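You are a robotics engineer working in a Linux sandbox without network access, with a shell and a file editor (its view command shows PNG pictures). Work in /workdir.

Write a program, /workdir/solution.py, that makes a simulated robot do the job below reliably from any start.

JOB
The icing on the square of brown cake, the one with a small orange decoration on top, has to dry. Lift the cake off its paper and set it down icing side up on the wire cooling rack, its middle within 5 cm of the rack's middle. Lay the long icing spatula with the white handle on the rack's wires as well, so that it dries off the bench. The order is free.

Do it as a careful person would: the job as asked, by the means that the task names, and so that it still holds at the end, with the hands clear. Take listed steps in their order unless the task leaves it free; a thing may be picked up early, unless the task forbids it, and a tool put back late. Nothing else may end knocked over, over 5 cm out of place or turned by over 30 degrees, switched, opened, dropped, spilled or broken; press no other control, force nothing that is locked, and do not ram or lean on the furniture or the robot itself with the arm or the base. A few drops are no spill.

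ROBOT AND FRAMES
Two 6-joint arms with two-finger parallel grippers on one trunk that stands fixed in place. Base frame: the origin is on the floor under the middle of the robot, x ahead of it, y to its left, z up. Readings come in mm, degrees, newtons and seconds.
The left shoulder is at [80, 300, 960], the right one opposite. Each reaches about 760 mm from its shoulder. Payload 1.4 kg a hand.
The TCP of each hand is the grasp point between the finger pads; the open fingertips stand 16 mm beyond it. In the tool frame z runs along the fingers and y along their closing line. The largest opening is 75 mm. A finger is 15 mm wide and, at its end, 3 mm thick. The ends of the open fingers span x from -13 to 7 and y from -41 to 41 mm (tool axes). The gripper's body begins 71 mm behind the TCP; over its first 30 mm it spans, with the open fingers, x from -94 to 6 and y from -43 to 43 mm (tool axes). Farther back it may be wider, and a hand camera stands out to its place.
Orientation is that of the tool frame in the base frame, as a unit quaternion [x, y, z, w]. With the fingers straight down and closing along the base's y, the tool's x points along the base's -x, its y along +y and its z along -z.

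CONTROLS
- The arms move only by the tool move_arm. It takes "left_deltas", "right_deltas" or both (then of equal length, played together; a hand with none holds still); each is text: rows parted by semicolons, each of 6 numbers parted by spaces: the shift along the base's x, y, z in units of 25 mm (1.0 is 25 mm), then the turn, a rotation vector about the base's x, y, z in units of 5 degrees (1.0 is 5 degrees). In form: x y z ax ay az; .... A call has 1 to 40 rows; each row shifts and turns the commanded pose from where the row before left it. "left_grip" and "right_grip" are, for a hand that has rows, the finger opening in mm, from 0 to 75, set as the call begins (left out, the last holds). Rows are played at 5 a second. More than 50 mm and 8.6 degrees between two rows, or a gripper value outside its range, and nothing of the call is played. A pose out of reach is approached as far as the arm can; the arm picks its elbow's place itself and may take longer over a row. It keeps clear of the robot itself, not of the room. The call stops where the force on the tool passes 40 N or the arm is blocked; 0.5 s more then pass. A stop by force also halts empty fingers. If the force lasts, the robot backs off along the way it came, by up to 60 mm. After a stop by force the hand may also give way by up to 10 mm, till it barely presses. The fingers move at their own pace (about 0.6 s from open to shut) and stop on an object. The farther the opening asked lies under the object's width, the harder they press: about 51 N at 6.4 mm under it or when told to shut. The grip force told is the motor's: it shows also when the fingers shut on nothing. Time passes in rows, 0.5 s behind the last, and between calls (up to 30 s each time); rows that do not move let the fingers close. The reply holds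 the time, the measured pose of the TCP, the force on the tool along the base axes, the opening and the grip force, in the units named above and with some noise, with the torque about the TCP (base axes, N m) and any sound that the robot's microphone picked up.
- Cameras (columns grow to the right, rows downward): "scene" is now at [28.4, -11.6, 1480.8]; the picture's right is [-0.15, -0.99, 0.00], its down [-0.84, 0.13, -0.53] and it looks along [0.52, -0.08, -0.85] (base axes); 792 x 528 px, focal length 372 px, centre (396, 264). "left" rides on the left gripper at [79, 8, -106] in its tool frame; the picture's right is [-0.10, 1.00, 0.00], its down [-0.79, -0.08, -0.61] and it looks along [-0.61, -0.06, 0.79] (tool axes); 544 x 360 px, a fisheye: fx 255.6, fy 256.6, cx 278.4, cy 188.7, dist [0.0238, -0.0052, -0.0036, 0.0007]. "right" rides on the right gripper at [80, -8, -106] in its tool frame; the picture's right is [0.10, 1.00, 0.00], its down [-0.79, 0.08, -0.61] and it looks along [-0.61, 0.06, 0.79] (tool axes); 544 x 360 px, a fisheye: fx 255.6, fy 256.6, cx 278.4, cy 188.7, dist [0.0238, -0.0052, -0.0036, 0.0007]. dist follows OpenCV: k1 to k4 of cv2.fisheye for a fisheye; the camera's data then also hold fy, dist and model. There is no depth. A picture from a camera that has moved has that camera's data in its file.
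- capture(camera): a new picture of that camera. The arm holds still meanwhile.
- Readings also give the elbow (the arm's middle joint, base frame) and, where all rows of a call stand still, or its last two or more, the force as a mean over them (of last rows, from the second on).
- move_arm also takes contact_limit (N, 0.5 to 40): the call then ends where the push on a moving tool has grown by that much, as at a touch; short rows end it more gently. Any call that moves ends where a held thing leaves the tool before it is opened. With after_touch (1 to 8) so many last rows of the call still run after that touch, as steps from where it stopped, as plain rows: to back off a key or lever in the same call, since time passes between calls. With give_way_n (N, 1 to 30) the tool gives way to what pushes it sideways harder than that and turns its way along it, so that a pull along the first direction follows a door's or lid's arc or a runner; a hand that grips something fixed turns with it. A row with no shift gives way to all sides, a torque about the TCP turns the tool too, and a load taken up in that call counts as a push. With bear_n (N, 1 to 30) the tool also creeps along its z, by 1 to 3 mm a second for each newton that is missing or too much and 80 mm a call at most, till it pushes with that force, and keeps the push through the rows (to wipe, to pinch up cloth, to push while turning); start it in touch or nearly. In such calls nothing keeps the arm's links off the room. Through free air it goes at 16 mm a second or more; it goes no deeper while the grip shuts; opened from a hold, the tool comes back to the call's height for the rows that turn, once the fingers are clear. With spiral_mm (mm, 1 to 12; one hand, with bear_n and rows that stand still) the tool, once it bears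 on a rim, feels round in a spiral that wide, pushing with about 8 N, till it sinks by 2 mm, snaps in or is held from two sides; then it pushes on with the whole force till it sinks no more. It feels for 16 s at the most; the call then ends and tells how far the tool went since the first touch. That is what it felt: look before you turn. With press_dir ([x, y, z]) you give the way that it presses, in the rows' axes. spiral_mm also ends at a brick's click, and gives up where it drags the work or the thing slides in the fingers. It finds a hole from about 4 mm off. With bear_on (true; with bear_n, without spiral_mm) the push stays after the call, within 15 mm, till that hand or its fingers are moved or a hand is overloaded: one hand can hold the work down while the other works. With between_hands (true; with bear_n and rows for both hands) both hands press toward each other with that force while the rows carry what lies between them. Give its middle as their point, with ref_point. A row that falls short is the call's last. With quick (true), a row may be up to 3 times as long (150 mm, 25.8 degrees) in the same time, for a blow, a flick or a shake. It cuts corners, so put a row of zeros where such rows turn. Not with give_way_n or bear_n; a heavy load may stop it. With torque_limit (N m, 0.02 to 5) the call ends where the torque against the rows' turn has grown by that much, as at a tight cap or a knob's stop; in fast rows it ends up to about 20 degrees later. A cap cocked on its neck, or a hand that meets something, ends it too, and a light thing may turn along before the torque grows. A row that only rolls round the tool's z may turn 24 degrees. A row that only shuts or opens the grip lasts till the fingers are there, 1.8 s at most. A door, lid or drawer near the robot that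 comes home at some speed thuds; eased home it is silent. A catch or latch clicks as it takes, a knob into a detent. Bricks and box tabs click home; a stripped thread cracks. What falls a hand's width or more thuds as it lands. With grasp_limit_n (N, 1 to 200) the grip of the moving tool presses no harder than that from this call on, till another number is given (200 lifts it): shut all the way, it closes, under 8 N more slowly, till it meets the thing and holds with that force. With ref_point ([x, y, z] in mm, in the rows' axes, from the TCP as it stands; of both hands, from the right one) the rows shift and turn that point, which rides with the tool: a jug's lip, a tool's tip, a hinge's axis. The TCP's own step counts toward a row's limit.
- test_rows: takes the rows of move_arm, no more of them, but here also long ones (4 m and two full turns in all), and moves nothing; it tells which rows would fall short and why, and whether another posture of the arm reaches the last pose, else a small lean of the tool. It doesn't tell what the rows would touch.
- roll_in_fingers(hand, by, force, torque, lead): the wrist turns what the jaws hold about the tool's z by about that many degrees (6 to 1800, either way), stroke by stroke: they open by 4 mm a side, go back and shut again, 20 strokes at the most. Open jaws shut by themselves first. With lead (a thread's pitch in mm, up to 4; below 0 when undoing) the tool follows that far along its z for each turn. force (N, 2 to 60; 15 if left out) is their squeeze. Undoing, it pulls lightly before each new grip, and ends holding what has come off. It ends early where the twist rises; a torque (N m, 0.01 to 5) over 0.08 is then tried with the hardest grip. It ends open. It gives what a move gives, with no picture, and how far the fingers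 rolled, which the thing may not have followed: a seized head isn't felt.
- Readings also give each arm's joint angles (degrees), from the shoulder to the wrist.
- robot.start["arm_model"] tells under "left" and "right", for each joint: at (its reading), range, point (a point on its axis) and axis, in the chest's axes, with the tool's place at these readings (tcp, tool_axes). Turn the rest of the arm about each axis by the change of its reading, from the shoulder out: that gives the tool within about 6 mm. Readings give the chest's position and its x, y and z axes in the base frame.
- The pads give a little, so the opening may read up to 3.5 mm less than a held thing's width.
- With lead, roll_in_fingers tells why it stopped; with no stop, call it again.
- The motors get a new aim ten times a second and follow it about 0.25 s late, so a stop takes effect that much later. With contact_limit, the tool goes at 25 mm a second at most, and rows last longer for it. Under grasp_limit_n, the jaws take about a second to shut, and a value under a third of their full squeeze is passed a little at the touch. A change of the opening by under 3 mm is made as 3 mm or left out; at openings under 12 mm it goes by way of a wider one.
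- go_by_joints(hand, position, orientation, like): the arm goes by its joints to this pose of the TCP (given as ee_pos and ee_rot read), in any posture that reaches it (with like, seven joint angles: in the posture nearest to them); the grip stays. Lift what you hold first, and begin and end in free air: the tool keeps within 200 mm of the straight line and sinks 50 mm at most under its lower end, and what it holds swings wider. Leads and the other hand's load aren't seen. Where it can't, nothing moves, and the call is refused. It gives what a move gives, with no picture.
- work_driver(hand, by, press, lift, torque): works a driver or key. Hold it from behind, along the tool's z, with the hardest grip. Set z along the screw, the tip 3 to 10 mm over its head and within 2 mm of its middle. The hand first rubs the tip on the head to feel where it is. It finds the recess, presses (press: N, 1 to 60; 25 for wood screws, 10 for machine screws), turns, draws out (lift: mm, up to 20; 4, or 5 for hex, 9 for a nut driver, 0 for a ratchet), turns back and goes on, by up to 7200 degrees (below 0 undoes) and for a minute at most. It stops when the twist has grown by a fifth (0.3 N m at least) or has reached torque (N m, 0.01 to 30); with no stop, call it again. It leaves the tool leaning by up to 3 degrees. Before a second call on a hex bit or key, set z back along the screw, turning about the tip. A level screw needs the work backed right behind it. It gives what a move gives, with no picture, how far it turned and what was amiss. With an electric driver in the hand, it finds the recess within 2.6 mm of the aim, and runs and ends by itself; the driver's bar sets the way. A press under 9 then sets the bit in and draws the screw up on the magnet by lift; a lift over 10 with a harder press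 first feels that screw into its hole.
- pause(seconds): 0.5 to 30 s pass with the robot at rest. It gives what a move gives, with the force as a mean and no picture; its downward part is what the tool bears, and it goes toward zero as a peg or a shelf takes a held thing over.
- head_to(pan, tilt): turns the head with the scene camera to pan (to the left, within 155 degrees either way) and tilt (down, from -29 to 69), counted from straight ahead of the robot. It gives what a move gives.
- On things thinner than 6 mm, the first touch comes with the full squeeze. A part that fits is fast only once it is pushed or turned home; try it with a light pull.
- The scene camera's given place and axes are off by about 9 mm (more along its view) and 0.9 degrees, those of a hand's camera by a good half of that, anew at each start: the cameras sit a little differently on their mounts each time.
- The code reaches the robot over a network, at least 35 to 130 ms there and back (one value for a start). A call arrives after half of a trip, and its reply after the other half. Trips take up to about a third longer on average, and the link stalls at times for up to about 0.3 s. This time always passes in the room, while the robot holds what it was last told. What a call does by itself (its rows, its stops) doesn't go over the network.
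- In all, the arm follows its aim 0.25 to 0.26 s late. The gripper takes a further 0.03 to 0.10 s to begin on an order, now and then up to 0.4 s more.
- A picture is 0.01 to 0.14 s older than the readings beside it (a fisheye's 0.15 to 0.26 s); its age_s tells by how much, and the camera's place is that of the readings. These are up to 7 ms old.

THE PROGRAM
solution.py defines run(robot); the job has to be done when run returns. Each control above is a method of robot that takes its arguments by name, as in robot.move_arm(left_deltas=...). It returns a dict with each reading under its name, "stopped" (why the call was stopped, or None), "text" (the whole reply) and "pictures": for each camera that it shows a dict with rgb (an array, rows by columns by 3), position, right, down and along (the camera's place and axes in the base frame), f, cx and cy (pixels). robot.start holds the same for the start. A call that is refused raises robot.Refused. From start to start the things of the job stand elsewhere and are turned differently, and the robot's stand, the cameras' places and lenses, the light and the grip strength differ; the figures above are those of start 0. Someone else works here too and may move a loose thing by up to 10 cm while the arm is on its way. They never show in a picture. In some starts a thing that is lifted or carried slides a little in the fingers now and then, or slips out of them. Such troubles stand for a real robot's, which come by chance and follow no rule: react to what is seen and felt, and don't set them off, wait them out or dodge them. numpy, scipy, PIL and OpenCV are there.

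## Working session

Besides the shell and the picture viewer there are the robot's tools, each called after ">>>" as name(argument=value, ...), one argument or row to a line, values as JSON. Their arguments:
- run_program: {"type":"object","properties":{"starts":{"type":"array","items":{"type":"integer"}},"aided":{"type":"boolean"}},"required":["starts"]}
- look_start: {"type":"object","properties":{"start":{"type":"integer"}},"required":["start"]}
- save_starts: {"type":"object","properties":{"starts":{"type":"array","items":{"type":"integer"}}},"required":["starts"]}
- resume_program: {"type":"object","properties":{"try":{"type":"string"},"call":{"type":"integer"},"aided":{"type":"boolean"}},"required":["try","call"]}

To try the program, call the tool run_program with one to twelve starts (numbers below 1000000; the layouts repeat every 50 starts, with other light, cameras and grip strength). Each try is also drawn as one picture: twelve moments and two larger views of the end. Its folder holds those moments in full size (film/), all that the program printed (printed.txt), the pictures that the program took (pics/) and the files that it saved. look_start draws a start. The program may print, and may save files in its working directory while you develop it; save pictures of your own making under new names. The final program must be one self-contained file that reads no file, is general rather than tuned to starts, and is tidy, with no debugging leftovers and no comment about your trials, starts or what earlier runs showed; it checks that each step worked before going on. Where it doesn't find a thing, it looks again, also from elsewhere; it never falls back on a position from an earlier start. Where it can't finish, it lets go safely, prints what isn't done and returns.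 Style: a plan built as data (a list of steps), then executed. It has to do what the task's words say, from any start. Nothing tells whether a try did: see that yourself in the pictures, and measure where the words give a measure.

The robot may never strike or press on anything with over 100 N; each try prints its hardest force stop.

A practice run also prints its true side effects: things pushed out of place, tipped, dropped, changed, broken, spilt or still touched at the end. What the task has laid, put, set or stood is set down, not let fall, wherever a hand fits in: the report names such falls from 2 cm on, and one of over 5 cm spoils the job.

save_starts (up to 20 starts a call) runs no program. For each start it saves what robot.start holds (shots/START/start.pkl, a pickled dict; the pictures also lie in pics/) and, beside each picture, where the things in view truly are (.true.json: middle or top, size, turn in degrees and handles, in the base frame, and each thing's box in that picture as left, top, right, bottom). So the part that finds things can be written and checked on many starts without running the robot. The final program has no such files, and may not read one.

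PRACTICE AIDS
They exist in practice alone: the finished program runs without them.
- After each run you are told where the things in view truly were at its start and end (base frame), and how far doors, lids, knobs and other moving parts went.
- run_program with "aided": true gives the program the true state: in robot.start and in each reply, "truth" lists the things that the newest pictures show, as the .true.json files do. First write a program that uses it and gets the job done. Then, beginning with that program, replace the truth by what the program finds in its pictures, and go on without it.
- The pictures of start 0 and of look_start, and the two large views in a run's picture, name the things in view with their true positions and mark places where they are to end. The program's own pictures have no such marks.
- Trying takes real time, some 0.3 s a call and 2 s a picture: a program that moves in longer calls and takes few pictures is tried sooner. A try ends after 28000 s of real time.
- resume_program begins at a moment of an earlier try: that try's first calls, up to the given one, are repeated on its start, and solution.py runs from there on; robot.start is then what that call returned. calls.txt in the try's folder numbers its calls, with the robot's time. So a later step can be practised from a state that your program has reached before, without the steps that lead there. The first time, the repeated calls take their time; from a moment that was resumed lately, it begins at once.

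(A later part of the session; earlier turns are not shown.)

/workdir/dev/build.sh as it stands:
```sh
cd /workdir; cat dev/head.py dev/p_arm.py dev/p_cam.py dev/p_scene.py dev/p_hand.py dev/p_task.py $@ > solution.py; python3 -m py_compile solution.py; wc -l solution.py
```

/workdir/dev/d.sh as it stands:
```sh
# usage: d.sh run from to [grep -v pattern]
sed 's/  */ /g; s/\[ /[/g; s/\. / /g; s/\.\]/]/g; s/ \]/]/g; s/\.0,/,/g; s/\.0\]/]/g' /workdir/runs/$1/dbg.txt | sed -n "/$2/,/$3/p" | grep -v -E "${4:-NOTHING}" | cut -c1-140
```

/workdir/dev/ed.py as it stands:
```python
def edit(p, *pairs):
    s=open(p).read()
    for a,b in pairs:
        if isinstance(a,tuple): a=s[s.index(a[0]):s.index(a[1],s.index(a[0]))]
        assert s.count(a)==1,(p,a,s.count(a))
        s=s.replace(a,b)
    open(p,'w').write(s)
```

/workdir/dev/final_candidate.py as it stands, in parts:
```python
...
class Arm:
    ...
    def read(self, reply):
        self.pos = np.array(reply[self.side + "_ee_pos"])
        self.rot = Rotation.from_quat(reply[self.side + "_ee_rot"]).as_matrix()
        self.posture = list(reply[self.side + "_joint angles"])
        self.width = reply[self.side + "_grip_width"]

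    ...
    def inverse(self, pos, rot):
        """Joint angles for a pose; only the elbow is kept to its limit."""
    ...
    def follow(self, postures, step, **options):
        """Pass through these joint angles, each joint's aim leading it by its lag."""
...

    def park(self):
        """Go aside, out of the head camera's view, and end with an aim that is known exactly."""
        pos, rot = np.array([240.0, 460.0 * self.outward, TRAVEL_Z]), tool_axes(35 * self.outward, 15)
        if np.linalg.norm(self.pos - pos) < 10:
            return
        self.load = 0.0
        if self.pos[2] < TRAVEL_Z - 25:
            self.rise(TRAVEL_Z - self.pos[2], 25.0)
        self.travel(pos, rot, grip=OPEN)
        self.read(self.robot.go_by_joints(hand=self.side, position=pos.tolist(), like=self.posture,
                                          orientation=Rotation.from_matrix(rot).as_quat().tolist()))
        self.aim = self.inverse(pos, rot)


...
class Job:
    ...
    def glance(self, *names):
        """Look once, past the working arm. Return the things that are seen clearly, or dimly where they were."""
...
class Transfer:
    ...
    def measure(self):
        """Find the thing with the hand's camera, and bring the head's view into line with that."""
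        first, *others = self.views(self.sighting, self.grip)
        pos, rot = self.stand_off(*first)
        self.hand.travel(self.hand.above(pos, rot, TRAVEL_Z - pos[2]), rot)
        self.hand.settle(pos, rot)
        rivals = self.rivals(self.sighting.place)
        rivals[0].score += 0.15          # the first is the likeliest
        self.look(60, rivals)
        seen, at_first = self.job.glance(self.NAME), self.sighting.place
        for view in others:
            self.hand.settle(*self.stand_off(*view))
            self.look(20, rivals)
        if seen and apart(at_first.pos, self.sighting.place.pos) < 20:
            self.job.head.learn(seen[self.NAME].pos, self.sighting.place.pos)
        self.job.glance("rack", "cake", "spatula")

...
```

View /workdir/dev/v.png

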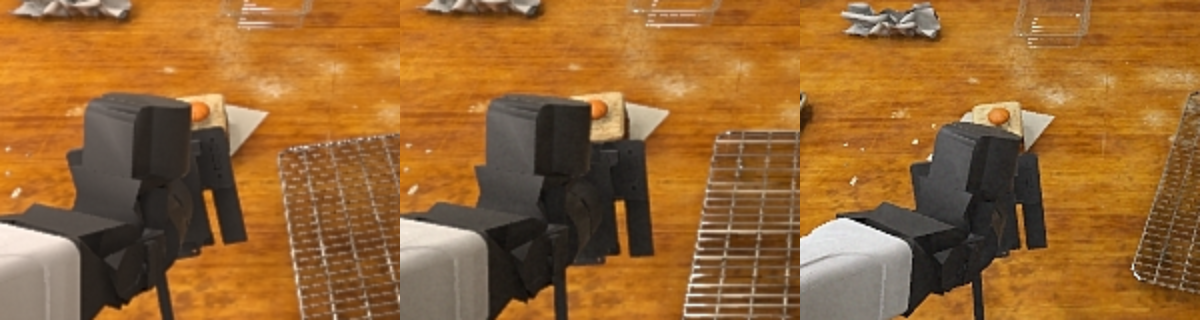

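```bash
cd /workdir && cp dev/final_candidate.py dev/final_v1.py && python3 - <<'EOF'
exec(open('dev/ed.py').read())
edit('dev/p_arm.py', ('''    def park(self):
''', '''    def swing_aside(self):
        """Swing a little outward on the same level, to show the head what the hand hides."""
        self.follow([self.inverse(self.pos, self.rot) + [10 * self.outward, 0, 0, 0, 0, 0]], 8.0)

    def park(self):
'''))
edit('dev/p_task.py', ('''        seen, at_first = self.job.glance(self.NAME), self.sighting.place
''', '''        seen, at_first = self.job.glance(self.NAME), self.sighting.place
        if others and not seen:
            self.hand.swing_aside()
            seen = self.job.glance(self.NAME)
'''))
EOF
sh dev/build.sh dev/x_dbg.py
```

```text
1277 solution.py
```

>>> run_program(
  starts=[2009,2043,2015,2038],
  aided=true,
)

```text
start 2009: the program ran to its end; ended at 166 s after 87 calls; force stops 0; side effects: none; picture: runs/055_start2009/film.png
truly, at the start (base frame, mm): pumpkin cake middle [773.0, 303.0, 925.0]; cooling rack top [580.0, 30.0, 918.0], turned 0.0 degrees; icing spatula middle [675.0, -153.0, 915.0], turned 6.0 degrees; cooling rack middle [580.0, 30.0, 909.0], turned 0.0 degrees; flour sack middle [455.0, 490.0, 553.0], turned -90.0 degrees; cinnamon roll middle [502.0, 689.0, 929.0]
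truly, at the end (base frame, mm): pumpkin cake middle [586.0, 26.0, 942.0]; icing spatula middle [586.0, -59.0, 933.0], turned -6.0 degrees; cinnamon roll middle [502.0, 689.0, 929.0]
done: the cake stands icing side up on the middle of the rack
done: the spatula lies on the rack's wires

start 2043: the program ran to its end; ended at 156 s after 79 calls; force stops 0; side effects: none; picture: runs/055_start2043/film.png
truly, at the start (base frame, mm): pumpkin cake middle [773.0, 253.0, 925.0]; cooling rack top [574.0, -10.0, 918.0], turned 11.0 degrees; icing spatula middle [500.0, -348.0, 915.0], turned -117.0 degrees; flour sack middle [455.0, 440.0, 553.0], turned -90.0 degrees; cinnamon roll middle [502.0, 639.0, 929.0]; cooling rack middle [574.0, -10.0, 909.0], turned 11.0 degrees
truly, at the end (base frame, mm): pumpkin cake middle [577.0, -25.0, 942.0]; cooling rack top [574.0, -10.0, 918.0], turned 11.0 degrees; icing spatula middle [588.0, -112.0, 933.0], turned -168.0 degrees; cinnamon roll middle [502.0, 639.0, 929.0]; cinnamon roll middle [505.0, 783.0, 929.0]
done: the cake stands icing side up on the middle of the rack
done: the spatula lies on the rack's wires

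start 2015: the program ran to its end; ended at 224 s after 117 calls; force stops 0; side effects: none; picture: runs/055_start2015/film.png
truly, at the start (base frame, mm): pumpkin cake middle [773.0, 203.0, 925.0]; cooling rack top [663.0, -167.0, 918.0], turned 165.0 degrees; icing spatula middle [570.0, -402.0, 915.0], turned -3.0 degrees; cinnamon roll middle [502.0, 589.0, 929.0]; flour sack middle [455.0, 390.0, 553.0], turned -90.0 degrees; cooling rack middle [663.0, -167.0, 909.0], turned 165.0 degrees
truly, at the end (base frame, mm): pumpkin cake middle [658.0, -163.0, 942.0]; cooling rack top [663.0, -167.0, 918.0], turned 165.0 degrees; icing spatula middle [644.0, -250.0, 933.0], turned -14.0 degrees; cinnamon roll middle [502.0, 589.0, 929.0]; cinnamon roll middle [505.0, 733.0, 929.0]
done: the cake stands icing side up on the middle of the rack
done: the spatula lies on the rack's wires

start 2038: the program ran to its end; ended at 246 s after 125 calls; force stops 0; side effects: none; picture: runs/055_start2038/film.png
truly, at the start (base frame, mm): pumpkin cake middle [773.0, 203.0, 925.0]; cooling rack top [699.0, -211.0, 918.0], turned -173.0 degrees; icing spatula middle [583.0, -455.0, 915.0], turned -16.0 degrees; cinnamon roll middle [502.0, 589.0, 929.0]; flour sack middle [455.0, 390.0, 553.0], turned -90.0 degrees; cooling rack middle [699.0, -211.0, 909.0], turned -173.0 degrees
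truly, at the end (base frame, mm): pumpkin cake middle [692.0, -211.0, 942.0]; cooling rack top [699.0, -211.0, 918.0], turned -173.0 degrees; icing spatula middle [710.0, -305.0, 933.0], turned 6.0 degrees; cinnamon roll middle [502.0, 589.0, 929.0]; cinnamon roll middle [505.0, 733.0, 929.0]
done: the cake stands icing side up on the middle of the rack
done: the spatula lies on the rack's wires
```

```bash
cd /workdir && for s in 2009 2043 2015 2038; do echo == $s; sh dev/d.sh 055_start$s '^MEASURE' '^CHOOSE_WAY' ' mv | rack '; done
```

```text
== 2009
MEASURE call 8 
 look 11 1.00 [774.6 303.8 899.4 -0 -0 10.7 0.4 2.1 2.1] rel [-246.1 -19.3 88.6] [773, 303, 925]
 cake [407.5 52 900] -1 s0.52
 cake [803.5 285.5 900] 10 s0.91
 look 16 1.00 [774 295 902.4 -0 -0.1 9.4 1.6 1.8 3.5] rel [-162.1 4.9 93] [773, 303, 925]
 look 18 0.99 [771.6 302.2 903 -0 -0.1 10 -0 2.3 3.2] rel [-99.6 -5.5 70.3] [773, 303, 925]
 learn [803.5 285.5 900] [771.6 302.2 900] [-3.8 3.6 -1.8 0.8 0.9 0.4]
 cake [670 544 900] 92 s0.51
 spat [674 -160 900] 5 s0.98
CHOOSE_WAY call 19 {'cake': [773, 303, 925], 'tula': [675, -153, 915], 'rack': [580, 30, 909]}
MEASURE call 55 
 look 58 0.98 [676.3 -158.1 888.7 0 -0 4.1 0.1 -1.4 -0.5] v0 1.08 rel [-141.7 -4.3 141.9] [675, -153, 915]
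 spat [675.5 -158.5 900] 5 s0.86
 look 61 0.97 [676.5 -157.2 890.4 0 -0.1 4.4 -0 -1.1 -0.8] v0 1.86 rel [-72.1 1.1 92.5] [675, -153, 915]
 look 66 0.96 [676.4 -153.8 891.5 0.1 -0.1 4.6 -0.2 -1 -0.8] v0 2.60 rel [-59.2 -2.5 66.7] [675, -153, 915]
 learn [675.5 -158.5 900] [676.4 -153.8 900] [-4.6 3.3 1.4 0.8 1 0.4]
 cake [579.7 24.9 918] 152 s0.97
 spat [674 -156 900] 5 s0.80
CHOOSE_WAY call 67 {'cake': [586, 26, 942], 'tula': [675, -153, 915], 'rack': [580, 30, 909]}
== 2043
MEASURE call 8 
 look 11 1.00 [777.9 250.4 891.5 0 -0 9.6 0.1 -1.1 -1.5] rel [-237.7 9.2 96] [773, 253, 925]
 cake [812.5 264 900] 9 s0.59
 look 14 1.00 [776.7 255.8 892.4 0 -0 10.4 -0.8 -1.2 -2.2] rel [-164.9 -3.7 93.6] [773, 253, 925]
 look 16 0.99 [775.5 255.5 892.8 0 -0.1 10 -0.9 -0.7 -2] rel [-99.5 -0.4 69.1] [773, 253, 925]
 learn [808.5 266.5 900] [775.5 255.5 900] [0.6 3.5 1.3 0.8 -0.2 0.2]
 cake [783 598.5 900] 92 s0.53
 spat [510 -357.5 900] -115 s0.90
CHOOSE_WAY call 17 {'cake': [773, 253, 925], 'tula': [500, -348, 915], 'rack': [574, -10, 909]}
MEASURE call 52 
 look 55 0.87 [495.2 -349 900.5 -0 0 -118 -0.5 1.2 -1.8] v0 0.45 rel [-43.8 14.9 91.6] [500, -348, 915]
 spat [510 -357.5 900] -115 s0.90
 look 58 0.91 [497.2 -345.1 898.3 -0 0 -118.1 0.3 1.4 -2] v0 0.78 rel [-50.3 -0.3 68.2] [500, -348, 915]
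 learn [510 -357.5 900] [497.2 -345.1 900] [-0.6 5.4 4.9 1 -0 -0.5]
 cake [571 -27.1 918] 148 s1.01
 spat [499.5 -346.5 900] -116 s0.80
CHOOSE_WAY call 59 {'cake': [577, -25, 942], 'tula': [500, -348, 915], 'rack': [574, -10, 909]}
== 2015
MEASURE call 8 
 look 11 1.00 [770.7 207.8 897.7 -0 -0 10.6 0.1 -0.5 0.3] rel [-255.1 3.3 83.5] [773, 203, 925]
 cake [731.5 558.5 900] -1 s0.68
 cake [786 210.5 900] 10 s0.87
 look 16 0.97 [770.4 196.9 897.9 0 -0 9.4 2 -0.3 1.2] rel [-162.2 8.4 89.3] [773, 203, 925]
 look 18 1.00 [770.7 201.8 898.3 0 -0.1 10 1.1 -0.3 0.7] rel [-101.2 -4.2 65.6] [773, 203, 925]
 learn [786 210.5 900] [770.7 201.8 900] [1 1.6 0.9 0.4 -0.2 0.1]
 cake [718 546.5 900] -1 s0.69
 spat [564.5 -404 900] -4 s0.95
CHOOSE_WAY call 19 {'cake': [773, 203, 925], 'tula': [570, -402, 915], 'rack': [663, -167, 909]}
MEASURE call 56 
 look 59 0.96 [592.6 -136.2 914.5 0 0 -25.9 0.3 -2.2 -0] rel [-275.8 12 80.3] [600, -126, 942]
 cake [589 -128.1 918] 153 s1.04
 look 62 0.91 [602.5 -128.6 912.8 -0 -0 -24.4 -1.1 -1.7 -1.3] rel [-171.2 -6.6 86.5] [600, -126, 942]
 look 64 0.90 [604 -130 912.7 -0 -0.1 -24.3 -0.9 -1.6 -1.3] rel [-102.9 0.4 59.9] [600, -126, 942]
 learn [589 -128.1 918] [604 -130 918] [1 -0.4 1.9 0.1 -0.3 0.4]
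 cake [798.5 604.5 900] 37 s0.69
 spat [452.5 -400 900] 140 s0.37
CHOOSE_WAY call 65 {'cake': [600, -126, 942], 'tula': [570, -402, 915], 'rack': [663, -167, 909]}
MEASURE call 88 
 look 91 1.00 [572.7 -400.6 892.6 0 -0 -3 0.8 0.6 -0.3] v0 1.10 rel [-136.3 -7.8 138.7] [570, -402, 915]
 spat [572.5 -408 900] -3 s0.95
 look 94 1.00 [571.7 -400.3 894.9 0 -0.1 -2.8 0.8 1 -0.6] v0 1.86 rel [-61.9 -0.2 91] [570, -402, 915]
 look 96 0.99 [571.1 -400.6 893.4 0 -0.1 -2.6 1.1 1.1 -0.8] v0 2.61 rel [-53.6 1.6 68.3] [570, -402, 915]
 learn [572.5 -408 900] [571.1 -400.6 900] [1 -0.3 5.6 0.1 -0.2 0.3]
 cake [661.3 -164.4 918] 14 s1.05
 spat [571.5 -404 900] -3 s0.86
CHOOSE_WAY call 97 {'cake': [658, -163, 942], 'tula': [570, -402, 915], 'rack': [663, -167, 909]}
== 2038
MEASURE call 8 
 look 11 1.00 [765.1 207.4 905.8 -0 -0 15 -0.4 3.9 0.8] rel [-280.8 -19.1 73.9] [773, 203, 925]
 cake [759.5 192 900] 17 s0.82
 look 14 1.00 [766.8 203.3 908.8 -0 -0.1 13.8 0.1 3.6 1.5] rel [-163.9 0.4 84.4] [773, 203, 925]
 look 16 0.99 [767 201.3 908.9 -0 -0.1 13.1 0.2 4 1.7] rel [-100.3 0.2 60.1] [773, 203, 925]
 learn [759.5 192 900] [767 201.3 900] [-1.3 -0.8 -0.8 -0.2 0.3 -0]
 cake [700.5 542.5 900] 86 s0.58
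 spat [576.5 -456 900] -16 s0.96
CHOOSE_WAY call 17 {'cake': [773, 203, 925], 'tula': [583, -455, 915], 'rack': [699, -211, 909]}
MEASURE call 53 
 look 56 0.98 [599.9 -138.6 922.4 -0 0 -26.3 0.8 2 1.4] rel [-277.3 -6.6 72.9] [598, -147, 942]
 cake [586.7 -148.9 918] 152 s0.98
 look 59 0.87 [592.2 -152.4 921.4 -0 -0 -27.8 2.1 2.3 4.6] rel [-164.2 10 85.2] [598, -147, 942]
 look 61 0.91 [594 -150.5 919.5 -0 0.1 -27.8 1.2 2.2 5.1] rel [-101.5 -2.1 60.1] [598, -147, 942]
 learn [586.7 -148.9 918] [594 -150.5 918] [-1.2 -1.7 -0.5 -0.3 0.3 0.2]
 cake [563 542.5 900] 86 s0.59
 spat [451 -478.5 900] 136 s0.40
CHOOSE_WAY call 62 {'cake': [598, -147, 942], 'tula': [583, -455, 915], 'rack': [699, -211, 909]}
MEASURE call 90 
 look 93 1.00 [578.5 -459.3 893.3 -0 -0 -14.4 -0.4 0.7 1.3] v0 1.01 rel [-136.9 5.6 137.7] [583, -455, 915]
 spat [580.5 -458.5 900] -16 s0.96
 look 96 1.00 [580 -455.5 895.5 -0 -0.1 -13.6 -1.4 0.7 1.5] v0 1.75 rel [-65.3 -3.3 89.9] [583, -455, 915]
 look 98 0.98 [581 -452.5 895.5 -0 -0.1 -13.6 -1.8 0.7 1.7] v0 2.47 rel [-55 -4.9 67.1] [583, -455, 915]
 learn [580.5 -458.5 900] [581 -452.5 900] [-1 -1.8 3 -0.3 0.4 0.2]
 cake [687 -211 918] 11 s1.01
 spat [580.5 -456 900] -16 s0.86
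CHOOSE_WAY call 99 {'cake': [692, -211, 942], 'tula': [583, -455, 915], 'rack': [699, -211, 909]}
```

```bash
cd /workdir && sh dev/build.sh && awk 'length>120' solution.py | wc -l && cp solution.py dev/final_candidate.py && md5sum solution.py && grep -n -E "open\(|truth|dbg|_log" solution.py
```

```text
1228 solution.py
0
2cac9caf351b7544a72d8119d6c7cdeb  solution.py
```

>>> run_program(
  starts=[3036,3037,3038,3039,3040,3041,3042,3043,3044,3045,3046,3047],
)

```text
start 3036: the program ran to its end; ended at 169 s after 82 calls; force stops 0; side effects: none; picture: runs/056_start3036/film.png
truly, at the start (base frame, mm): pumpkin cake middle [773.0, 303.0, 925.0]; cooling rack top [562.0, 16.0, 918.0], turned -94.0 degrees; icing spatula middle [562.0, -264.0, 915.0], turned -10.0 degrees; cooling rack middle [562.0, 16.0, 909.0], turned -94.0 degrees; flour sack middle [455.0, 490.0, 553.0], turned -90.0 degrees; cinnamon roll middle [502.0, 689.0, 929.0]
truly, at the end (base frame, mm): pumpkin cake middle [566.0, 17.0, 942.0]; icing spatula middle [577.0, -104.0, 933.0], turned -41.0 degrees; cinnamon roll middle [502.0, 689.0, 929.0]
done: the cake stands icing side up on the middle of the rack
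done: the spatula lies on the rack's wires

start 3037: the program ran to its end; ended at 149 s after 84 calls; force stops 0; side effects: none; picture: runs/056_start3037/film.png
truly, at the start (base frame, mm): pumpkin cake middle [773.0, 253.0, 925.0]; cooling rack top [591.0, -108.0, 918.0], turned 156.0 degrees; icing spatula middle [712.0, -376.0, 915.0], turned 8.0 degrees; cooling rack middle [591.0, -108.0, 909.0], turned 156.0 degrees; flour sack middle [455.0, 440.0, 553.0], turned -90.0 degrees; cinnamon roll middle [502.0, 639.0, 929.0]; icing crumb middle [686.0, 451.0, 901.0], turned -10.0 degrees
truly, at the end (base frame, mm): pumpkin cake middle [594.0, -107.0, 942.0]; cooling rack top [591.0, -108.0, 918.0], turned 155.0 degrees; icing spatula middle [567.0, -198.0, 933.0], turned -24.0 degrees; cinnamon roll middle [502.0, 639.0, 929.0]; cinnamon roll middle [505.0, 783.0, 929.0]
done: the cake stands icing side up on the middle of the rack
done: the spatula lies on the rack's wires

start 3038: the program ran to its end; ended at 242 s after 124 calls; force stops 0; side effects: none; picture: runs/056_start3038/film.png
truly, at the start (base frame, mm): pumpkin cake middle [773.0, 203.0, 925.0]; cooling rack top [699.0, -211.0, 918.0], turned -173.0 degrees; icing spatula middle [583.0, -455.0, 915.0], turned -16.0 degrees; cinnamon roll middle [502.0, 589.0, 929.0]; flour sack middle [455.0, 390.0, 553.0], turned -90.0 degrees; cooling rack middle [699.0, -211.0, 909.0], turned -173.0 degrees
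truly, at the end (base frame, mm): pumpkin cake middle [701.0, -201.0, 942.0]; cooling rack top [699.0, -211.0, 918.0], turned -173.0 degrees; icing spatula middle [714.0, -304.0, 933.0], turned 0.0 degrees; cinnamon roll middle [502.0, 589.0, 929.0]; cinnamon roll middle [505.0, 733.0, 929.0]
done: the cake stands icing side up on the middle of the rack
done: the spatula lies on the rack's wires

start 3039: the program ran to its end; ended at 153 s after 71 calls; force stops 0; side effects: none; picture: runs/056_start3039/film.png
truly, at the start (base frame, mm): pumpkin cake middle [773.0, 303.0, 925.0]; cooling rack top [669.0, -45.0, 918.0], turned 123.0 degrees; icing spatula middle [575.0, -375.0, 915.0], turned -21.0 degrees; flour sack middle [455.0, 490.0, 553.0], turned -90.0 degrees; cinnamon roll middle [502.0, 689.0, 929.0]; cooling rack middle [669.0, -45.0, 909.0], turned 123.0 degrees
truly, at the end (base frame, mm): pumpkin cake middle [677.0, -51.0, 942.0]; cooling rack top [669.0, -45.0, 918.0], turned 123.0 degrees; icing spatula middle [603.0, -88.0, 933.0], turned -47.0 degrees; cinnamon roll middle [502.0, 689.0, 929.0]
done: the cake stands icing side up on the middle of the rack
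done: the spatula lies on the rack's wires

start 3040: the program ran to its end; ended at 140 s after 81 calls; force stops 0; side effects: none; picture: runs/056_start3040/film.png
truly, at the start (base frame, mm): pumpkin cake middle [773.0, 253.0, 925.0]; cooling rack top [536.0, 10.0, 918.0], turned 3.0 degrees; icing spatula middle [597.0, -376.0, 915.0], turned -11.0 degrees; cooling rack middle [536.0, 10.0, 909.0], turned 3.0 degrees; flour sack middle [455.0, 440.0, 553.0], turned -90.0 degrees; cinnamon roll middle [502.0, 639.0, 929.0]; icing crumb middle [686.0, 451.0, 901.0], turned -10.0 degrees
truly, at the end (base frame, mm): pumpkin cake middle [534.0, 9.0, 942.0]; icing spatula middle [546.0, -83.0, 933.0], turned -4.0 degrees; cinnamon roll middle [502.0, 639.0, 929.0]; cinnamon roll middle [505.0, 783.0, 929.0]
done: the cake stands icing side up on the middle of the rack
done: the spatula lies on the rack's wires

start 3041: the program ran to its end; ended at 168 s after 95 calls; force stops 0; side effects: none; picture: runs/056_start3041/film.png
truly, at the start (base frame, mm): pumpkin cake middle [723.0, 353.0, 925.0]; cooling rack top [514.0, 30.0, 918.0], turned -8.0 degrees; icing spatula middle [647.0, -286.0, 915.0], turned 6.0 degrees; cooling rack middle [514.0, 30.0, 909.0], turned -8.0 degrees
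truly, at the end (base frame, mm): pumpkin cake middle [518.0, 22.0, 942.0]; icing spatula middle [509.0, -60.0, 933.0], turned -14.0 degrees; cinnamon roll middle [452.0, 739.0, 929.0]
carry: stopped in row 5 (right hand): the held thing left the tool; the commanded pose is now the measured one
done: the cake stands icing side up on the middle of the rack
done: the spatula lies on the rack's wires

start 3042: the program ran to its end; ended at 224 s after 112 calls; force stops 0; side effects: none; picture: runs/056_start3042/film.png
truly, at the start (base frame, mm): pumpkin cake middle [773.0, 303.0, 925.0]; cooling rack top [651.0, -10.0, 918.0], turned 93.0 degrees; icing spatula middle [665.0, -368.0, 915.0], turned -34.0 degrees; flour sack middle [455.0, 490.0, 553.0], turned -90.0 degrees; icing crumb middle [686.0, 501.0, 901.0], turned -10.0 degrees; cinnamon roll middle [502.0, 689.0, 929.0]
truly, at the end (base frame, mm): pumpkin cake middle [648.0, -11.0, 942.0]; cooling rack top [651.0, -10.0, 918.0], turned 93.0 degrees; icing spatula middle [672.0, -127.0, 933.0], turned -34.0 degrees; cinnamon roll middle [502.0, 689.0, 929.0]
lift: stopped in row 12 (right hand): the held thing left the tool; the commanded pose is now the measured one
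done: the cake stands icing side up on the middle of the rack
done: the spatula lies on the rack's wires

start 3043: the program ran to its end; ended at 159 s after 81 calls; force stops 0; side effects: none; picture: runs/056_start3043/film.png
truly, at the start (base frame, mm): pumpkin cake middle [773.0, 253.0, 925.0]; cooling rack top [574.0, -10.0, 918.0], turned 11.0 degrees; icing spatula middle [500.0, -348.0, 915.0], turned -117.0 degrees; flour sack middle [455.0, 440.0, 553.0], turned -90.0 degrees; cinnamon roll middle [502.0, 639.0, 929.0]; cooling rack middle [574.0, -10.0, 909.0], turned 11.0 degrees
truly, at the end (base frame, mm): pumpkin cake middle [565.0, -9.0, 942.0]; cooling rack top [574.0, -10.0, 918.0], turned 11.0 degrees; icing spatula middle [579.0, -98.0, 933.0], turned -162.0 degrees; cinnamon roll middle [502.0, 639.0, 929.0]; cinnamon roll middle [505.0, 783.0, 929.0]
done: the cake stands icing side up on the middle of the rack
done: the spatula lies on the rack's wires

start 3044: the program ran to its end; ended at 148 s after 75 calls; force stops 0; side effects: none; picture: runs/056_start3044/film.png
truly, at the start (base frame, mm): pumpkin cake middle [723.0, 353.0, 925.0]; cooling rack top [541.0, -21.0, 918.0], turned 131.0 degrees; icing spatula middle [573.0, -308.0, 915.0], turned -6.0 degrees; cooling rack middle [541.0, -21.0, 909.0], turned 131.0 degrees
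truly, at the end (base frame, mm): pumpkin cake middle [542.0, -19.0, 942.0]; cooling rack top [542.0, -21.0, 918.0], turned 131.0 degrees; icing spatula middle [486.0, -96.0, 933.0], turned -42.0 degrees; cinnamon roll middle [452.0, 739.0, 929.0]
done: the cake stands icing side up on the middle of the rack
done: the spatula lies on the rack's wires

start 3045: the program ran to its end; ended at 131 s after 73 calls; force stops 0; side effects: none; picture: runs/056_start3045/film.png
truly, at the start (base frame, mm): pumpkin cake middle [723.0, 353.0, 925.0]; cooling rack top [635.0, 43.0, 918.0], turned -76.0 degrees; icing spatula middle [686.0, -294.0, 915.0], turned -20.0 degrees; cooling rack middle [635.0, 43.0, 909.0], turned -76.0 degrees; paper square middle [732.0, 371.0, 901.0], its own corners [[684.0, 458.0, 900.0], [640.0, 339.0, 900.0], [787.0, 278.0, 900.0], [790.0, 418.0, 905.0]], 100% lying open
truly, at the end (base frame, mm): pumpkin cake middle [635.0, 48.0, 942.0]; icing spatula middle [690.0, -13.0, 933.0], turned 48.0 degrees; cinnamon roll middle [452.0, 739.0, 929.0]
done: the cake stands icing side up on the middle of the rack
done: the spatula lies on the rack's wires

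start 3046: the program ran to its end; ended at 201 s after 89 calls; force stops 0; side effects: none; picture: runs/056_start3046/film.png
truly, at the start (base frame, mm): pumpkin cake middle [773.0, 303.0, 925.0]; cooling rack top [606.0, -6.0, 918.0], turned 78.0 degrees; icing spatula middle [601.0, -337.0, 915.0], turned -20.0 degrees; flour sack middle [455.0, 490.0, 553.0], turned -90.0 degrees; cooling rack middle [606.0, -6.0, 909.0], turned 78.0 degrees; cinnamon roll middle [502.0, 689.0, 929.0]
truly, at the end (base frame, mm): pumpkin cake middle [606.0, -15.0, 942.0]; cooling rack top [606.0, -6.0, 918.0], turned 78.0 degrees; icing spatula middle [692.0, -47.0, 933.0], turned 53.0 degrees; cinnamon roll middle [502.0, 689.0, 929.0]
done: the cake stands icing side up on the middle of the rack
done: the spatula lies on the rack's wires

start 3047: the program ran to its end; ended at 148 s after 84 calls; force stops 0; side effects: none; picture: runs/056_start3047/film.png
truly, at the start (base frame, mm): pumpkin cake middle [773.0, 303.0, 925.0]; cooling rack top [553.0, -62.0, 918.0], turned -6.0 degrees; icing spatula middle [560.0, -361.0, 915.0], turned -43.0 degrees; cooling rack middle [553.0, -62.0, 909.0], turned -6.0 degrees; flour sack middle [455.0, 490.0, 553.0], turned -90.0 degrees; cinnamon roll middle [502.0, 689.0, 929.0]
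truly, at the end (base frame, mm): pumpkin cake middle [557.0, -63.0, 942.0]; cooling rack top [553.0, -62.0, 918.0], turned -6.0 degrees; icing spatula middle [551.0, -143.0, 933.0], turned -12.0 degrees; cinnamon roll middle [502.0, 689.0, 929.0]
done: the cake stands icing side up on the middle of the rack
done: the spatula lies on the rack's wires
```

>>> run_program(
  starts=[3048,3049,3050,3051,3052,3053,3054,3055,3056,3057,3058,3059],
)

```text
start 3048: the program ran to its end; ended at 188 s after 81 calls; force stops 0; side effects: none; picture: runs/057_start3048/film.png
truly, at the start (base frame, mm): pumpkin cake middle [773.0, 303.0, 925.0]; cooling rack top [564.0, 30.0, 918.0], turned 0.0 degrees; icing spatula middle [546.0, -283.0, 915.0], turned -81.0 degrees; cooling rack middle [564.0, 30.0, 909.0], turned 0.0 degrees; flour sack middle [455.0, 490.0, 553.0], turned -90.0 degrees; icing crumb middle [686.0, 501.0, 901.0], turned -10.0 degrees; cinnamon roll middle [502.0, 689.0, 929.0]
truly, at the end (base frame, mm): pumpkin cake middle [568.0, 20.0, 942.0]; icing spatula middle [584.0, -59.0, 933.0], turned -6.0 degrees; cinnamon roll middle [502.0, 689.0, 929.0]
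done: the cake stands icing side up on the middle of the rack
done: the spatula lies on the rack's wires

start 3049: the program ran to its end; ended at 130 s after 71 calls; force stops 0; side effects: none; picture: runs/057_start3049/film.png
truly, at the start (base frame, mm): pumpkin cake middle [723.0, 353.0, 925.0]; cooling rack top [638.0, -20.0, 918.0], turned -179.0 degrees; icing spatula middle [493.0, -244.0, 915.0], turned -16.0 degrees
truly, at the end (base frame, mm): pumpkin cake middle [643.0, -10.0, 942.0]; cooling rack top [638.0, -20.0, 918.0], turned -179.0 degrees; icing spatula middle [647.0, -108.0, 933.0], turned -4.0 degrees; cinnamon roll middle [452.0, 739.0, 929.0]
done: the cake stands icing side up on the middle of the rack
done: the spatula lies on the rack's wires

start 3050: the program ran to its end; ended at 178 s after 91 calls; force stops 0; side effects: none; picture: runs/057_start3050/film.png
truly, at the start (base frame, mm): pumpkin cake middle [773.0, 303.0, 925.0]; cooling rack top [545.0, -27.0, 918.0], turned 136.0 degrees; icing spatula middle [658.0, -335.0, 915.0], turned -10.0 degrees; cooling rack middle [545.0, -27.0, 909.0], turned 136.0 degrees; flour sack middle [455.0, 490.0, 553.0], turned -90.0 degrees; icing crumb middle [686.0, 501.0, 901.0], turned -10.0 degrees; cinnamon roll middle [502.0, 689.0, 929.0]
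truly, at the end (base frame, mm): pumpkin cake middle [543.0, -25.0, 942.0]; cooling rack top [546.0, -27.0, 918.0], turned 136.0 degrees; icing spatula middle [488.0, -100.0, 933.0], turned -42.0 degrees; cinnamon roll middle [502.0, 689.0, 929.0]
done: the cake stands icing side up on the middle of the rack
done: the spatula lies on the rack's wires

start 3051: the program ran to its end; ended at 261 s after 136 calls; force stops 0; side effects: none; picture: runs/057_start3051/film.png
truly, at the start (base frame, mm): pumpkin cake middle [773.0, 303.0, 925.0]; cooling rack top [605.0, -112.0, 918.0], turned -168.0 degrees; icing spatula middle [657.0, -327.0, 915.0], turned -2.0 degrees; cooling rack middle [605.0, -112.0, 909.0], turned -168.0 degrees; flour sack middle [455.0, 490.0, 553.0], turned -90.0 degrees; cinnamon roll middle [502.0, 689.0, 929.0]
truly, at the end (base frame, mm): pumpkin cake middle [610.0, -113.0, 942.0]; cooling rack top [605.0, -112.0, 918.0], turned -168.0 degrees; icing spatula middle [624.0, -197.0, 933.0], turned 4.0 degrees; cinnamon roll middle [502.0, 689.0, 929.0]
lift: stopped in row 4 (right hand): the held thing left the tool; the commanded pose is now the measured one
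carry: stopped in row 7 (right hand): the held thing left the tool; the commanded pose is now the measured one
done: the cake stands icing side up on the middle of the rack
done: the spatula lies on the rack's wires

start 3052: the program ran to its end; ended at 161 s after 82 calls; force stops 0; side effects: none; picture: runs/057_start3052/film.png
truly, at the start (base frame, mm): pumpkin cake middle [773.0, 353.0, 925.0]; cooling rack top [608.0, 91.0, 918.0], turned -171.0 degrees; icing spatula middle [511.0, -319.0, 915.0], turned -39.0 degrees; cooling rack middle [608.0, 91.0, 909.0], turned -171.0 degrees; flour sack middle [455.0, 540.0, 553.0], turned -90.0 degrees
truly, at the end (base frame, mm): pumpkin cake middle [601.0, 90.0, 942.0]; icing spatula middle [612.0, 2.0, 933.0], turned 9.0 degrees; cinnamon roll middle [502.0, 739.0, 929.0]
done: the cake stands icing side up on the middle of the rack
done: the spatula lies on the rack's wires

start 3053: the program ran to its end; ended at 129 s after 69 calls; force stops 0; side effects: none; picture: runs/057_start3053/film.png
truly, at the start (base frame, mm): pumpkin cake middle [773.0, 303.0, 925.0]; cooling rack top [566.0, 18.0, 918.0], turned 178.0 degrees; icing spatula middle [588.0, -313.0, 915.0], turned -31.0 degrees; cooling rack middle [566.0, 18.0, 909.0], turned 178.0 degrees; flour sack middle [455.0, 490.0, 553.0], turned -90.0 degrees; cinnamon roll middle [502.0, 689.0, 929.0]
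truly, at the end (base frame, mm): pumpkin cake middle [571.0, 16.0, 942.0]; icing spatula middle [564.0, -65.0, 933.0], turned -9.0 degrees; cinnamon roll middle [502.0, 689.0, 929.0]
done: the cake stands icing side up on the middle of the rack
done: the spatula lies on the rack's wires

start 3054: the program ran to its end; ended at 133 s after 71 calls; force stops 0; side effects: none; picture: runs/057_start3054/film.png
truly, at the start (base frame, mm): pumpkin cake middle [773.0, 303.0, 925.0]; cooling rack top [576.0, 32.0, 918.0], turned -171.0 degrees; icing spatula middle [602.0, -289.0, 915.0], turned -42.0 degrees; cooling rack middle [576.0, 32.0, 909.0], turned -171.0 degrees; flour sack middle [455.0, 490.0, 553.0], turned -90.0 degrees; cinnamon roll middle [502.0, 689.0, 929.0]
truly, at the end (base frame, mm): pumpkin cake middle [585.0, 28.0, 942.0]; icing spatula middle [596.0, -53.0, 933.0], turned 2.0 degrees; cinnamon roll middle [502.0, 689.0, 929.0]
done: the cake stands icing side up on the middle of the rack
done: the spatula lies on the rack's wires

start 3055: the program ran to its end; ended at 141 s after 70 calls; force stops 0; side effects: none; picture: runs/057_start3055/film.png
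truly, at the start (base frame, mm): pumpkin cake middle [723.0, 353.0, 925.0]; cooling rack top [614.0, 43.0, 918.0], turned 0.0 degrees; icing spatula middle [576.0, -240.0, 915.0], turned 22.0 degrees; cooling rack middle [614.0, 43.0, 909.0], turned 0.0 degrees
truly, at the end (base frame, mm): pumpkin cake middle [625.0, 41.0, 942.0]; icing spatula middle [612.0, -43.0, 933.0], turned 0.0 degrees; cinnamon roll middle [452.0, 739.0, 929.0]
done: the cake stands icing side up on the middle of the rack
done: the spatula lies on the rack's wires

start 3056: the program ran to its end; ended at 155 s after 74 calls; force stops 0; side effects: none; picture: runs/057_start3056/film.png
truly, at the start (base frame, mm): pumpkin cake middle [773.0, 353.0, 925.0]; cooling rack top [666.0, -46.0, 918.0], turned 118.0 degrees; icing spatula middle [570.0, -346.0, 915.0], turned -1.0 degrees; flour sack middle [455.0, 540.0, 553.0], turned -90.0 degrees; cooling rack middle [666.0, -46.0, 909.0], turned 118.0 degrees
truly, at the end (base frame, mm): pumpkin cake middle [683.0, -52.0, 942.0]; cooling rack top [666.0, -46.0, 918.0], turned 118.0 degrees; icing spatula middle [657.0, -152.0, 933.0], turned -44.0 degrees; cinnamon roll middle [502.0, 739.0, 929.0]
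done: the cake stands icing side up on the middle of the rack
done: the spatula lies on the rack's wires

start 3057: the program ran to its end; ended at 153 s after 72 calls; force stops 0; side effects: none; picture: runs/057_start3057/film.png
truly, at the start (base frame, mm): pumpkin cake middle [723.0, 353.0, 925.0]; cooling rack top [621.0, 52.0, 918.0], turned 19.0 degrees; icing spatula middle [675.0, -257.0, 915.0], turned -38.0 degrees; cooling rack middle [621.0, 52.0, 909.0], turned 19.0 degrees; paper square middle [732.0, 371.0, 901.0], its own corners [[684.0, 458.0, 900.0], [640.0, 339.0, 900.0], [787.0, 278.0, 900.0], [790.0, 418.0, 905.0]], 100% lying open
truly, at the end (base frame, mm): pumpkin cake middle [629.0, 55.0, 942.0]; icing spatula middle [657.0, -25.0, 933.0], turned 12.0 degrees; cinnamon roll middle [452.0, 739.0, 929.0]; icing crumb middle [636.0, 551.0, 901.0], turned -10.0 degrees
done: the cake stands icing side up on the middle of the rack
done: the spatula lies on the rack's wires

start 3058: the program ran to its end; ended at 270 s after 141 calls; force stops 0; side effects: none; picture: runs/057_start3058/film.png
truly, at the start (base frame, mm): pumpkin cake middle [773.0, 403.0, 925.0]; cooling rack top [621.0, 49.0, 918.0], turned 110.0 degrees; icing spatula middle [552.0, -288.0, 915.0], turned -20.0 degrees; cooling rack middle [621.0, 49.0, 909.0], turned 110.0 degrees
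truly, at the end (base frame, mm): pumpkin cake middle [617.0, 39.0, 942.0]; icing spatula middle [667.0, -19.0, 933.0], turned 58.0 degrees; cinnamon roll middle [502.0, 789.0, 929.0]
lift: stopped in row 7 (right hand): the held thing left the tool; the commanded pose is now the measured one
carry: stopped in row 13 (right hand): the held thing left the tool; the commanded pose is now the measured one
done: the cake stands icing side up on the middle of the rack
done: the spatula lies on the rack's wires

start 3059: the program ran to its end; ended at 138 s after 74 calls; force stops 0; side effects: none; picture: runs/057_start3059/film.png
truly, at the start (base frame, mm): pumpkin cake middle [773.0, 303.0, 925.0]; cooling rack top [580.0, 30.0, 918.0], turned 0.0 degrees; icing spatula middle [675.0, -153.0, 915.0], turned 6.0 degrees; cooling rack middle [580.0, 30.0, 909.0], turned 0.0 degrees; flour sack middle [455.0, 490.0, 553.0], turned -90.0 degrees; cinnamon roll middle [502.0, 689.0, 929.0]
truly, at the end (base frame, mm): pumpkin cake middle [585.0, 25.0, 942.0]; icing spatula middle [587.0, -55.0, 933.0], turned -6.0 degrees; cinnamon roll middle [502.0, 689.0, 929.0]
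done: the cake stands icing side up on the middle of the rack
done: the spatula lies on the rack's wires
```

>>> run_program(
  starts=[3060,3061,3062,3063,3064,3065,3066,3067,3068,3069,3070,3071],
)

```text
start 3060: the program ran to its end; ended at 153 s after 80 calls; force stops 0; side effects: none; picture: runs/058_start3060/film.png
truly, at the start (base frame, mm): pumpkin cake middle [773.0, 303.0, 925.0]; cooling rack top [650.0, -12.0, 918.0], turned 15.0 degrees; icing spatula middle [523.0, -325.0, 915.0], turned 2.0 degrees; flour sack middle [455.0, 490.0, 553.0], turned -90.0 degrees; cooling rack middle [650.0, -12.0, 909.0], turned 15.0 degrees; icing crumb middle [686.0, 501.0, 901.0], turned -10.0 degrees; cinnamon roll middle [502.0, 689.0, 929.0]
truly, at the end (base frame, mm): pumpkin cake middle [649.0, -11.0, 942.0]; cooling rack top [650.0, -12.0, 918.0], turned 16.0 degrees; icing spatula middle [680.0, -100.0, 933.0], turned 10.0 degrees; cinnamon roll middle [502.0, 689.0, 929.0]
done: the cake stands icing side up on the middle of the rack
done: the spatula lies on the rack's wires

start 3061: the program ran to its end; ended at 161 s after 83 calls; force stops 0; side effects: none; picture: runs/058_start3061/film.png
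truly, at the start (base frame, mm): pumpkin cake middle [773.0, 353.0, 925.0]; cooling rack top [580.0, -25.0, 918.0], turned -168.0 degrees; icing spatula middle [679.0, -306.0, 915.0], turned -31.0 degrees; cooling rack middle [580.0, -25.0, 909.0], turned -168.0 degrees; flour sack middle [455.0, 540.0, 553.0], turned -90.0 degrees
truly, at the end (base frame, mm): pumpkin cake middle [588.0, -22.0, 942.0]; cooling rack top [580.0, -25.0, 918.0], turned -168.0 degrees; icing spatula middle [611.0, -114.0, 933.0], turned 5.0 degrees; cinnamon roll middle [502.0, 739.0, 929.0]
done: the cake stands icing side up on the middle of the rack
done: the spatula lies on the rack's wires

start 3062: the program ran to its end; ended at 136 s after 75 calls; force stops 0; side effects: none; picture: runs/058_start3062/film.png
truly, at the start (base frame, mm): pumpkin cake middle [773.0, 303.0, 925.0]; cooling rack top [601.0, -95.0, 918.0], turned 119.0 degrees; icing spatula middle [703.0, -386.0, 915.0], turned 3.0 degrees; cooling rack middle [601.0, -95.0, 909.0], turned 119.0 degrees; flour sack middle [455.0, 490.0, 553.0], turned -90.0 degrees; cinnamon roll middle [502.0, 689.0, 929.0]
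truly, at the end (base frame, mm): pumpkin cake middle [623.0, -93.0, 942.0]; cooling rack top [601.0, -95.0, 918.0], turned 119.0 degrees; icing spatula middle [538.0, -148.0, 933.0], turned -56.0 degrees; cinnamon roll middle [502.0, 689.0, 929.0]
done: the cake stands icing side up on the middle of the rack
done: the spatula lies on the rack's wires

start 3063: the program ran to its end; ended at 149 s after 83 calls; force stops 0; side effects: none; picture: runs/058_start3063/film.png
truly, at the start (base frame, mm): pumpkin cake middle [773.0, 253.0, 925.0]; cooling rack top [528.0, -100.0, 918.0], turned -178.0 degrees; icing spatula middle [608.0, -339.0, 915.0], turned 5.0 degrees; cooling rack middle [528.0, -100.0, 909.0], turned -178.0 degrees; flour sack middle [455.0, 440.0, 553.0], turned -90.0 degrees; cinnamon roll middle [502.0, 639.0, 929.0]
truly, at the end (base frame, mm): pumpkin cake middle [524.0, -110.0, 942.0]; cooling rack top [528.0, -100.0, 918.0], turned -178.0 degrees; icing spatula middle [552.0, -203.0, 933.0], turned 3.0 degrees; cinnamon roll middle [502.0, 639.0, 929.0]; cinnamon roll middle [505.0, 783.0, 929.0]
done: the cake stands icing side up on the middle of the rack
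done: the spatula lies on the rack's wires

start 3064: the program ran to its end; ended at 168 s after 88 calls; force stops 0; side effects: none; picture: runs/058_start3064/film.png
truly, at the start (base frame, mm): pumpkin cake middle [773.0, 353.0, 925.0]; cooling rack top [687.0, 109.0, 918.0], turned 11.0 degrees; icing spatula middle [679.0, -295.0, 915.0], turned 17.0 degrees; cooling rack middle [687.0, 109.0, 909.0], turned 11.0 degrees; flour sack middle [455.0, 540.0, 553.0], turned -90.0 degrees
truly, at the end (base frame, mm): pumpkin cake middle [690.0, 99.0, 942.0]; icing spatula middle [692.0, 3.0, 933.0], turned 11.0 degrees; cinnamon roll middle [502.0, 739.0, 929.0]
done: the cake stands icing side up on the middle of the rack
done: the spatula lies on the rack's wires

start 3065: the program ran to its end; ended at 233 s after 124 calls; force stops 0; side effects: none; picture: runs/058_start3065/film.png
truly, at the start (base frame, mm): pumpkin cake middle [773.0, 203.0, 925.0]; cooling rack top [663.0, -167.0, 918.0], turned 165.0 degrees; icing spatula middle [570.0, -402.0, 915.0], turned -3.0 degrees; cinnamon roll middle [502.0, 589.0, 929.0]; flour sack middle [455.0, 390.0, 553.0], turned -90.0 degrees; cooling rack middle [663.0, -167.0, 909.0], turned 165.0 degrees
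truly, at the end (base frame, mm): pumpkin cake middle [662.0, -164.0, 942.0]; cooling rack top [663.0, -167.0, 918.0], turned 165.0 degrees; icing spatula middle [643.0, -250.0, 933.0], turned -15.0 degrees; cinnamon roll middle [502.0, 589.0, 929.0]; cinnamon roll middle [505.0, 733.0, 929.0]
done: the cake stands icing side up on the middle of the rack
done: the spatula lies on the rack's wires

start 3066: the program ran to its end; ended at 151 s after 75 calls; force stops 0; side effects: none; picture: runs/058_start3066/film.png
truly, at the start (base frame, mm): pumpkin cake middle [723.0, 353.0, 925.0]; cooling rack top [578.0, 15.0, 918.0], turned -90.0 degrees; icing spatula middle [606.0, -258.0, 915.0], turned -7.0 degrees; cooling rack middle [578.0, 15.0, 909.0], turned -90.0 degrees
truly, at the end (base frame, mm): pumpkin cake middle [593.0, 15.0, 942.0]; cooling rack top [578.0, 15.0, 918.0], turned -90.0 degrees; icing spatula middle [616.0, -106.0, 933.0], turned -35.0 degrees; cinnamon roll middle [452.0, 739.0, 929.0]; icing crumb middle [636.0, 551.0, 901.0], turned -10.0 degrees
done: the cake stands icing side up on the middle of the rack
done: the spatula lies on the rack's wires

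start 3067: the program ran to its end; ended at 193 s after 94 calls; force stops 0; side effects: none; picture: runs/058_start3067/film.png
truly, at the start (base frame, mm): pumpkin cake middle [723.0, 353.0, 925.0]; cooling rack top [605.0, 2.0, 918.0], turned -68.0 degrees; icing spatula middle [586.0, -312.0, 915.0], turned 18.0 degrees; cooling rack middle [605.0, 2.0, 909.0], turned -68.0 degrees
truly, at the end (base frame, mm): pumpkin cake middle [606.0, -4.0, 942.0]; icing spatula middle [660.0, -59.0, 933.0], turned 56.0 degrees; cinnamon roll middle [452.0, 739.0, 929.0]
lift: stopped in row 7 (right hand): the held thing left the tool; the commanded pose is now the measured one
done: the cake stands icing side up on the middle of the rack
done: the spatula lies on the rack's wires

start 3068: the program ran to its end; ended at 152 s after 79 calls; force stops 0; side effects: none; picture: runs/058_start3068/film.png
truly, at the start (base frame, mm): pumpkin cake middle [773.0, 303.0, 925.0]; cooling rack top [622.0, 0.0, 918.0], turned 150.0 degrees; icing spatula middle [600.0, -303.0, 915.0], turned 2.0 degrees; flour sack middle [455.0, 490.0, 553.0], turned -90.0 degrees; cooling rack middle [622.0, 0.0, 909.0], turned 150.0 degrees; cinnamon roll middle [502.0, 689.0, 929.0]
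truly, at the end (base frame, mm): pumpkin cake middle [628.0, -5.0, 942.0]; icing spatula middle [577.0, -83.0, 933.0], turned -30.0 degrees; cinnamon roll middle [502.0, 689.0, 929.0]
done: the cake stands icing side up on the middle of the rack
done: the spatula lies on the rack's wires

start 3069: the program ran to its end; ended at 163 s after 89 calls; force stops 0; side effects: none; picture: runs/058_start3069/film.png
truly, at the start (base frame, mm): pumpkin cake middle [773.0, 303.0, 925.0]; cooling rack top [627.0, -11.0, 918.0], turned 5.0 degrees; icing spatula middle [619.0, -330.0, 915.0], turned -10.0 degrees; flour sack middle [455.0, 490.0, 553.0], turned -90.0 degrees; cooling rack middle [627.0, -11.0, 909.0], turned 5.0 degrees; cinnamon roll middle [502.0, 689.0, 929.0]
truly, at the end (base frame, mm): pumpkin cake middle [635.0, -9.0, 942.0]; cooling rack top [627.0, -11.0, 918.0], turned 5.0 degrees; icing spatula middle [647.0, -99.0, 933.0], turned 1.0 degrees; cinnamon roll middle [502.0, 689.0, 929.0]
done: the cake stands icing side up on the middle of the rack
done: the spatula lies on the rack's wires

start 3070: the program ran to its end; ended at 143 s after 80 calls; force stops 0; side effects: none; picture: runs/058_start3070/film.png
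truly, at the start (base frame, mm): pumpkin cake middle [773.0, 353.0, 925.0]; cooling rack top [656.0, 60.0, 918.0], turned -161.0 degrees; icing spatula middle [604.0, -271.0, 915.0], turned -43.0 degrees; cooling rack middle [656.0, 60.0, 909.0], turned -161.0 degrees; flour sack middle [455.0, 540.0, 553.0], turned -90.0 degrees
truly, at the end (base frame, mm): pumpkin cake middle [664.0, 58.0, 942.0]; icing spatula middle [694.0, -30.0, 933.0], turned 14.0 degrees; cinnamon roll middle [502.0, 739.0, 929.0]
done: the cake stands icing side up on the middle of the rack
done: the spatula lies on the rack's wires

start 3071: the program ran to its end; ended at 172 s after 87 calls; force stops 0; side effects: none; picture: runs/058_start3071/film.png
truly, at the start (base frame, mm): pumpkin cake middle [773.0, 353.0, 925.0]; cooling rack top [617.0, 84.0, 918.0], turned -17.0 degrees; icing spatula middle [695.0, -302.0, 915.0], turned -42.0 degrees; cooling rack middle [617.0, 84.0, 909.0], turned -17.0 degrees; flour sack middle [455.0, 540.0, 553.0], turned -90.0 degrees
truly, at the end (base frame, mm): pumpkin cake middle [615.0, 84.0, 942.0]; icing spatula middle [592.0, 3.0, 933.0], turned -18.0 degrees; cinnamon roll middle [502.0, 739.0, 929.0]
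done: the cake stands icing side up on the middle of the rack
done: the spatula lies on the rack's wires
```

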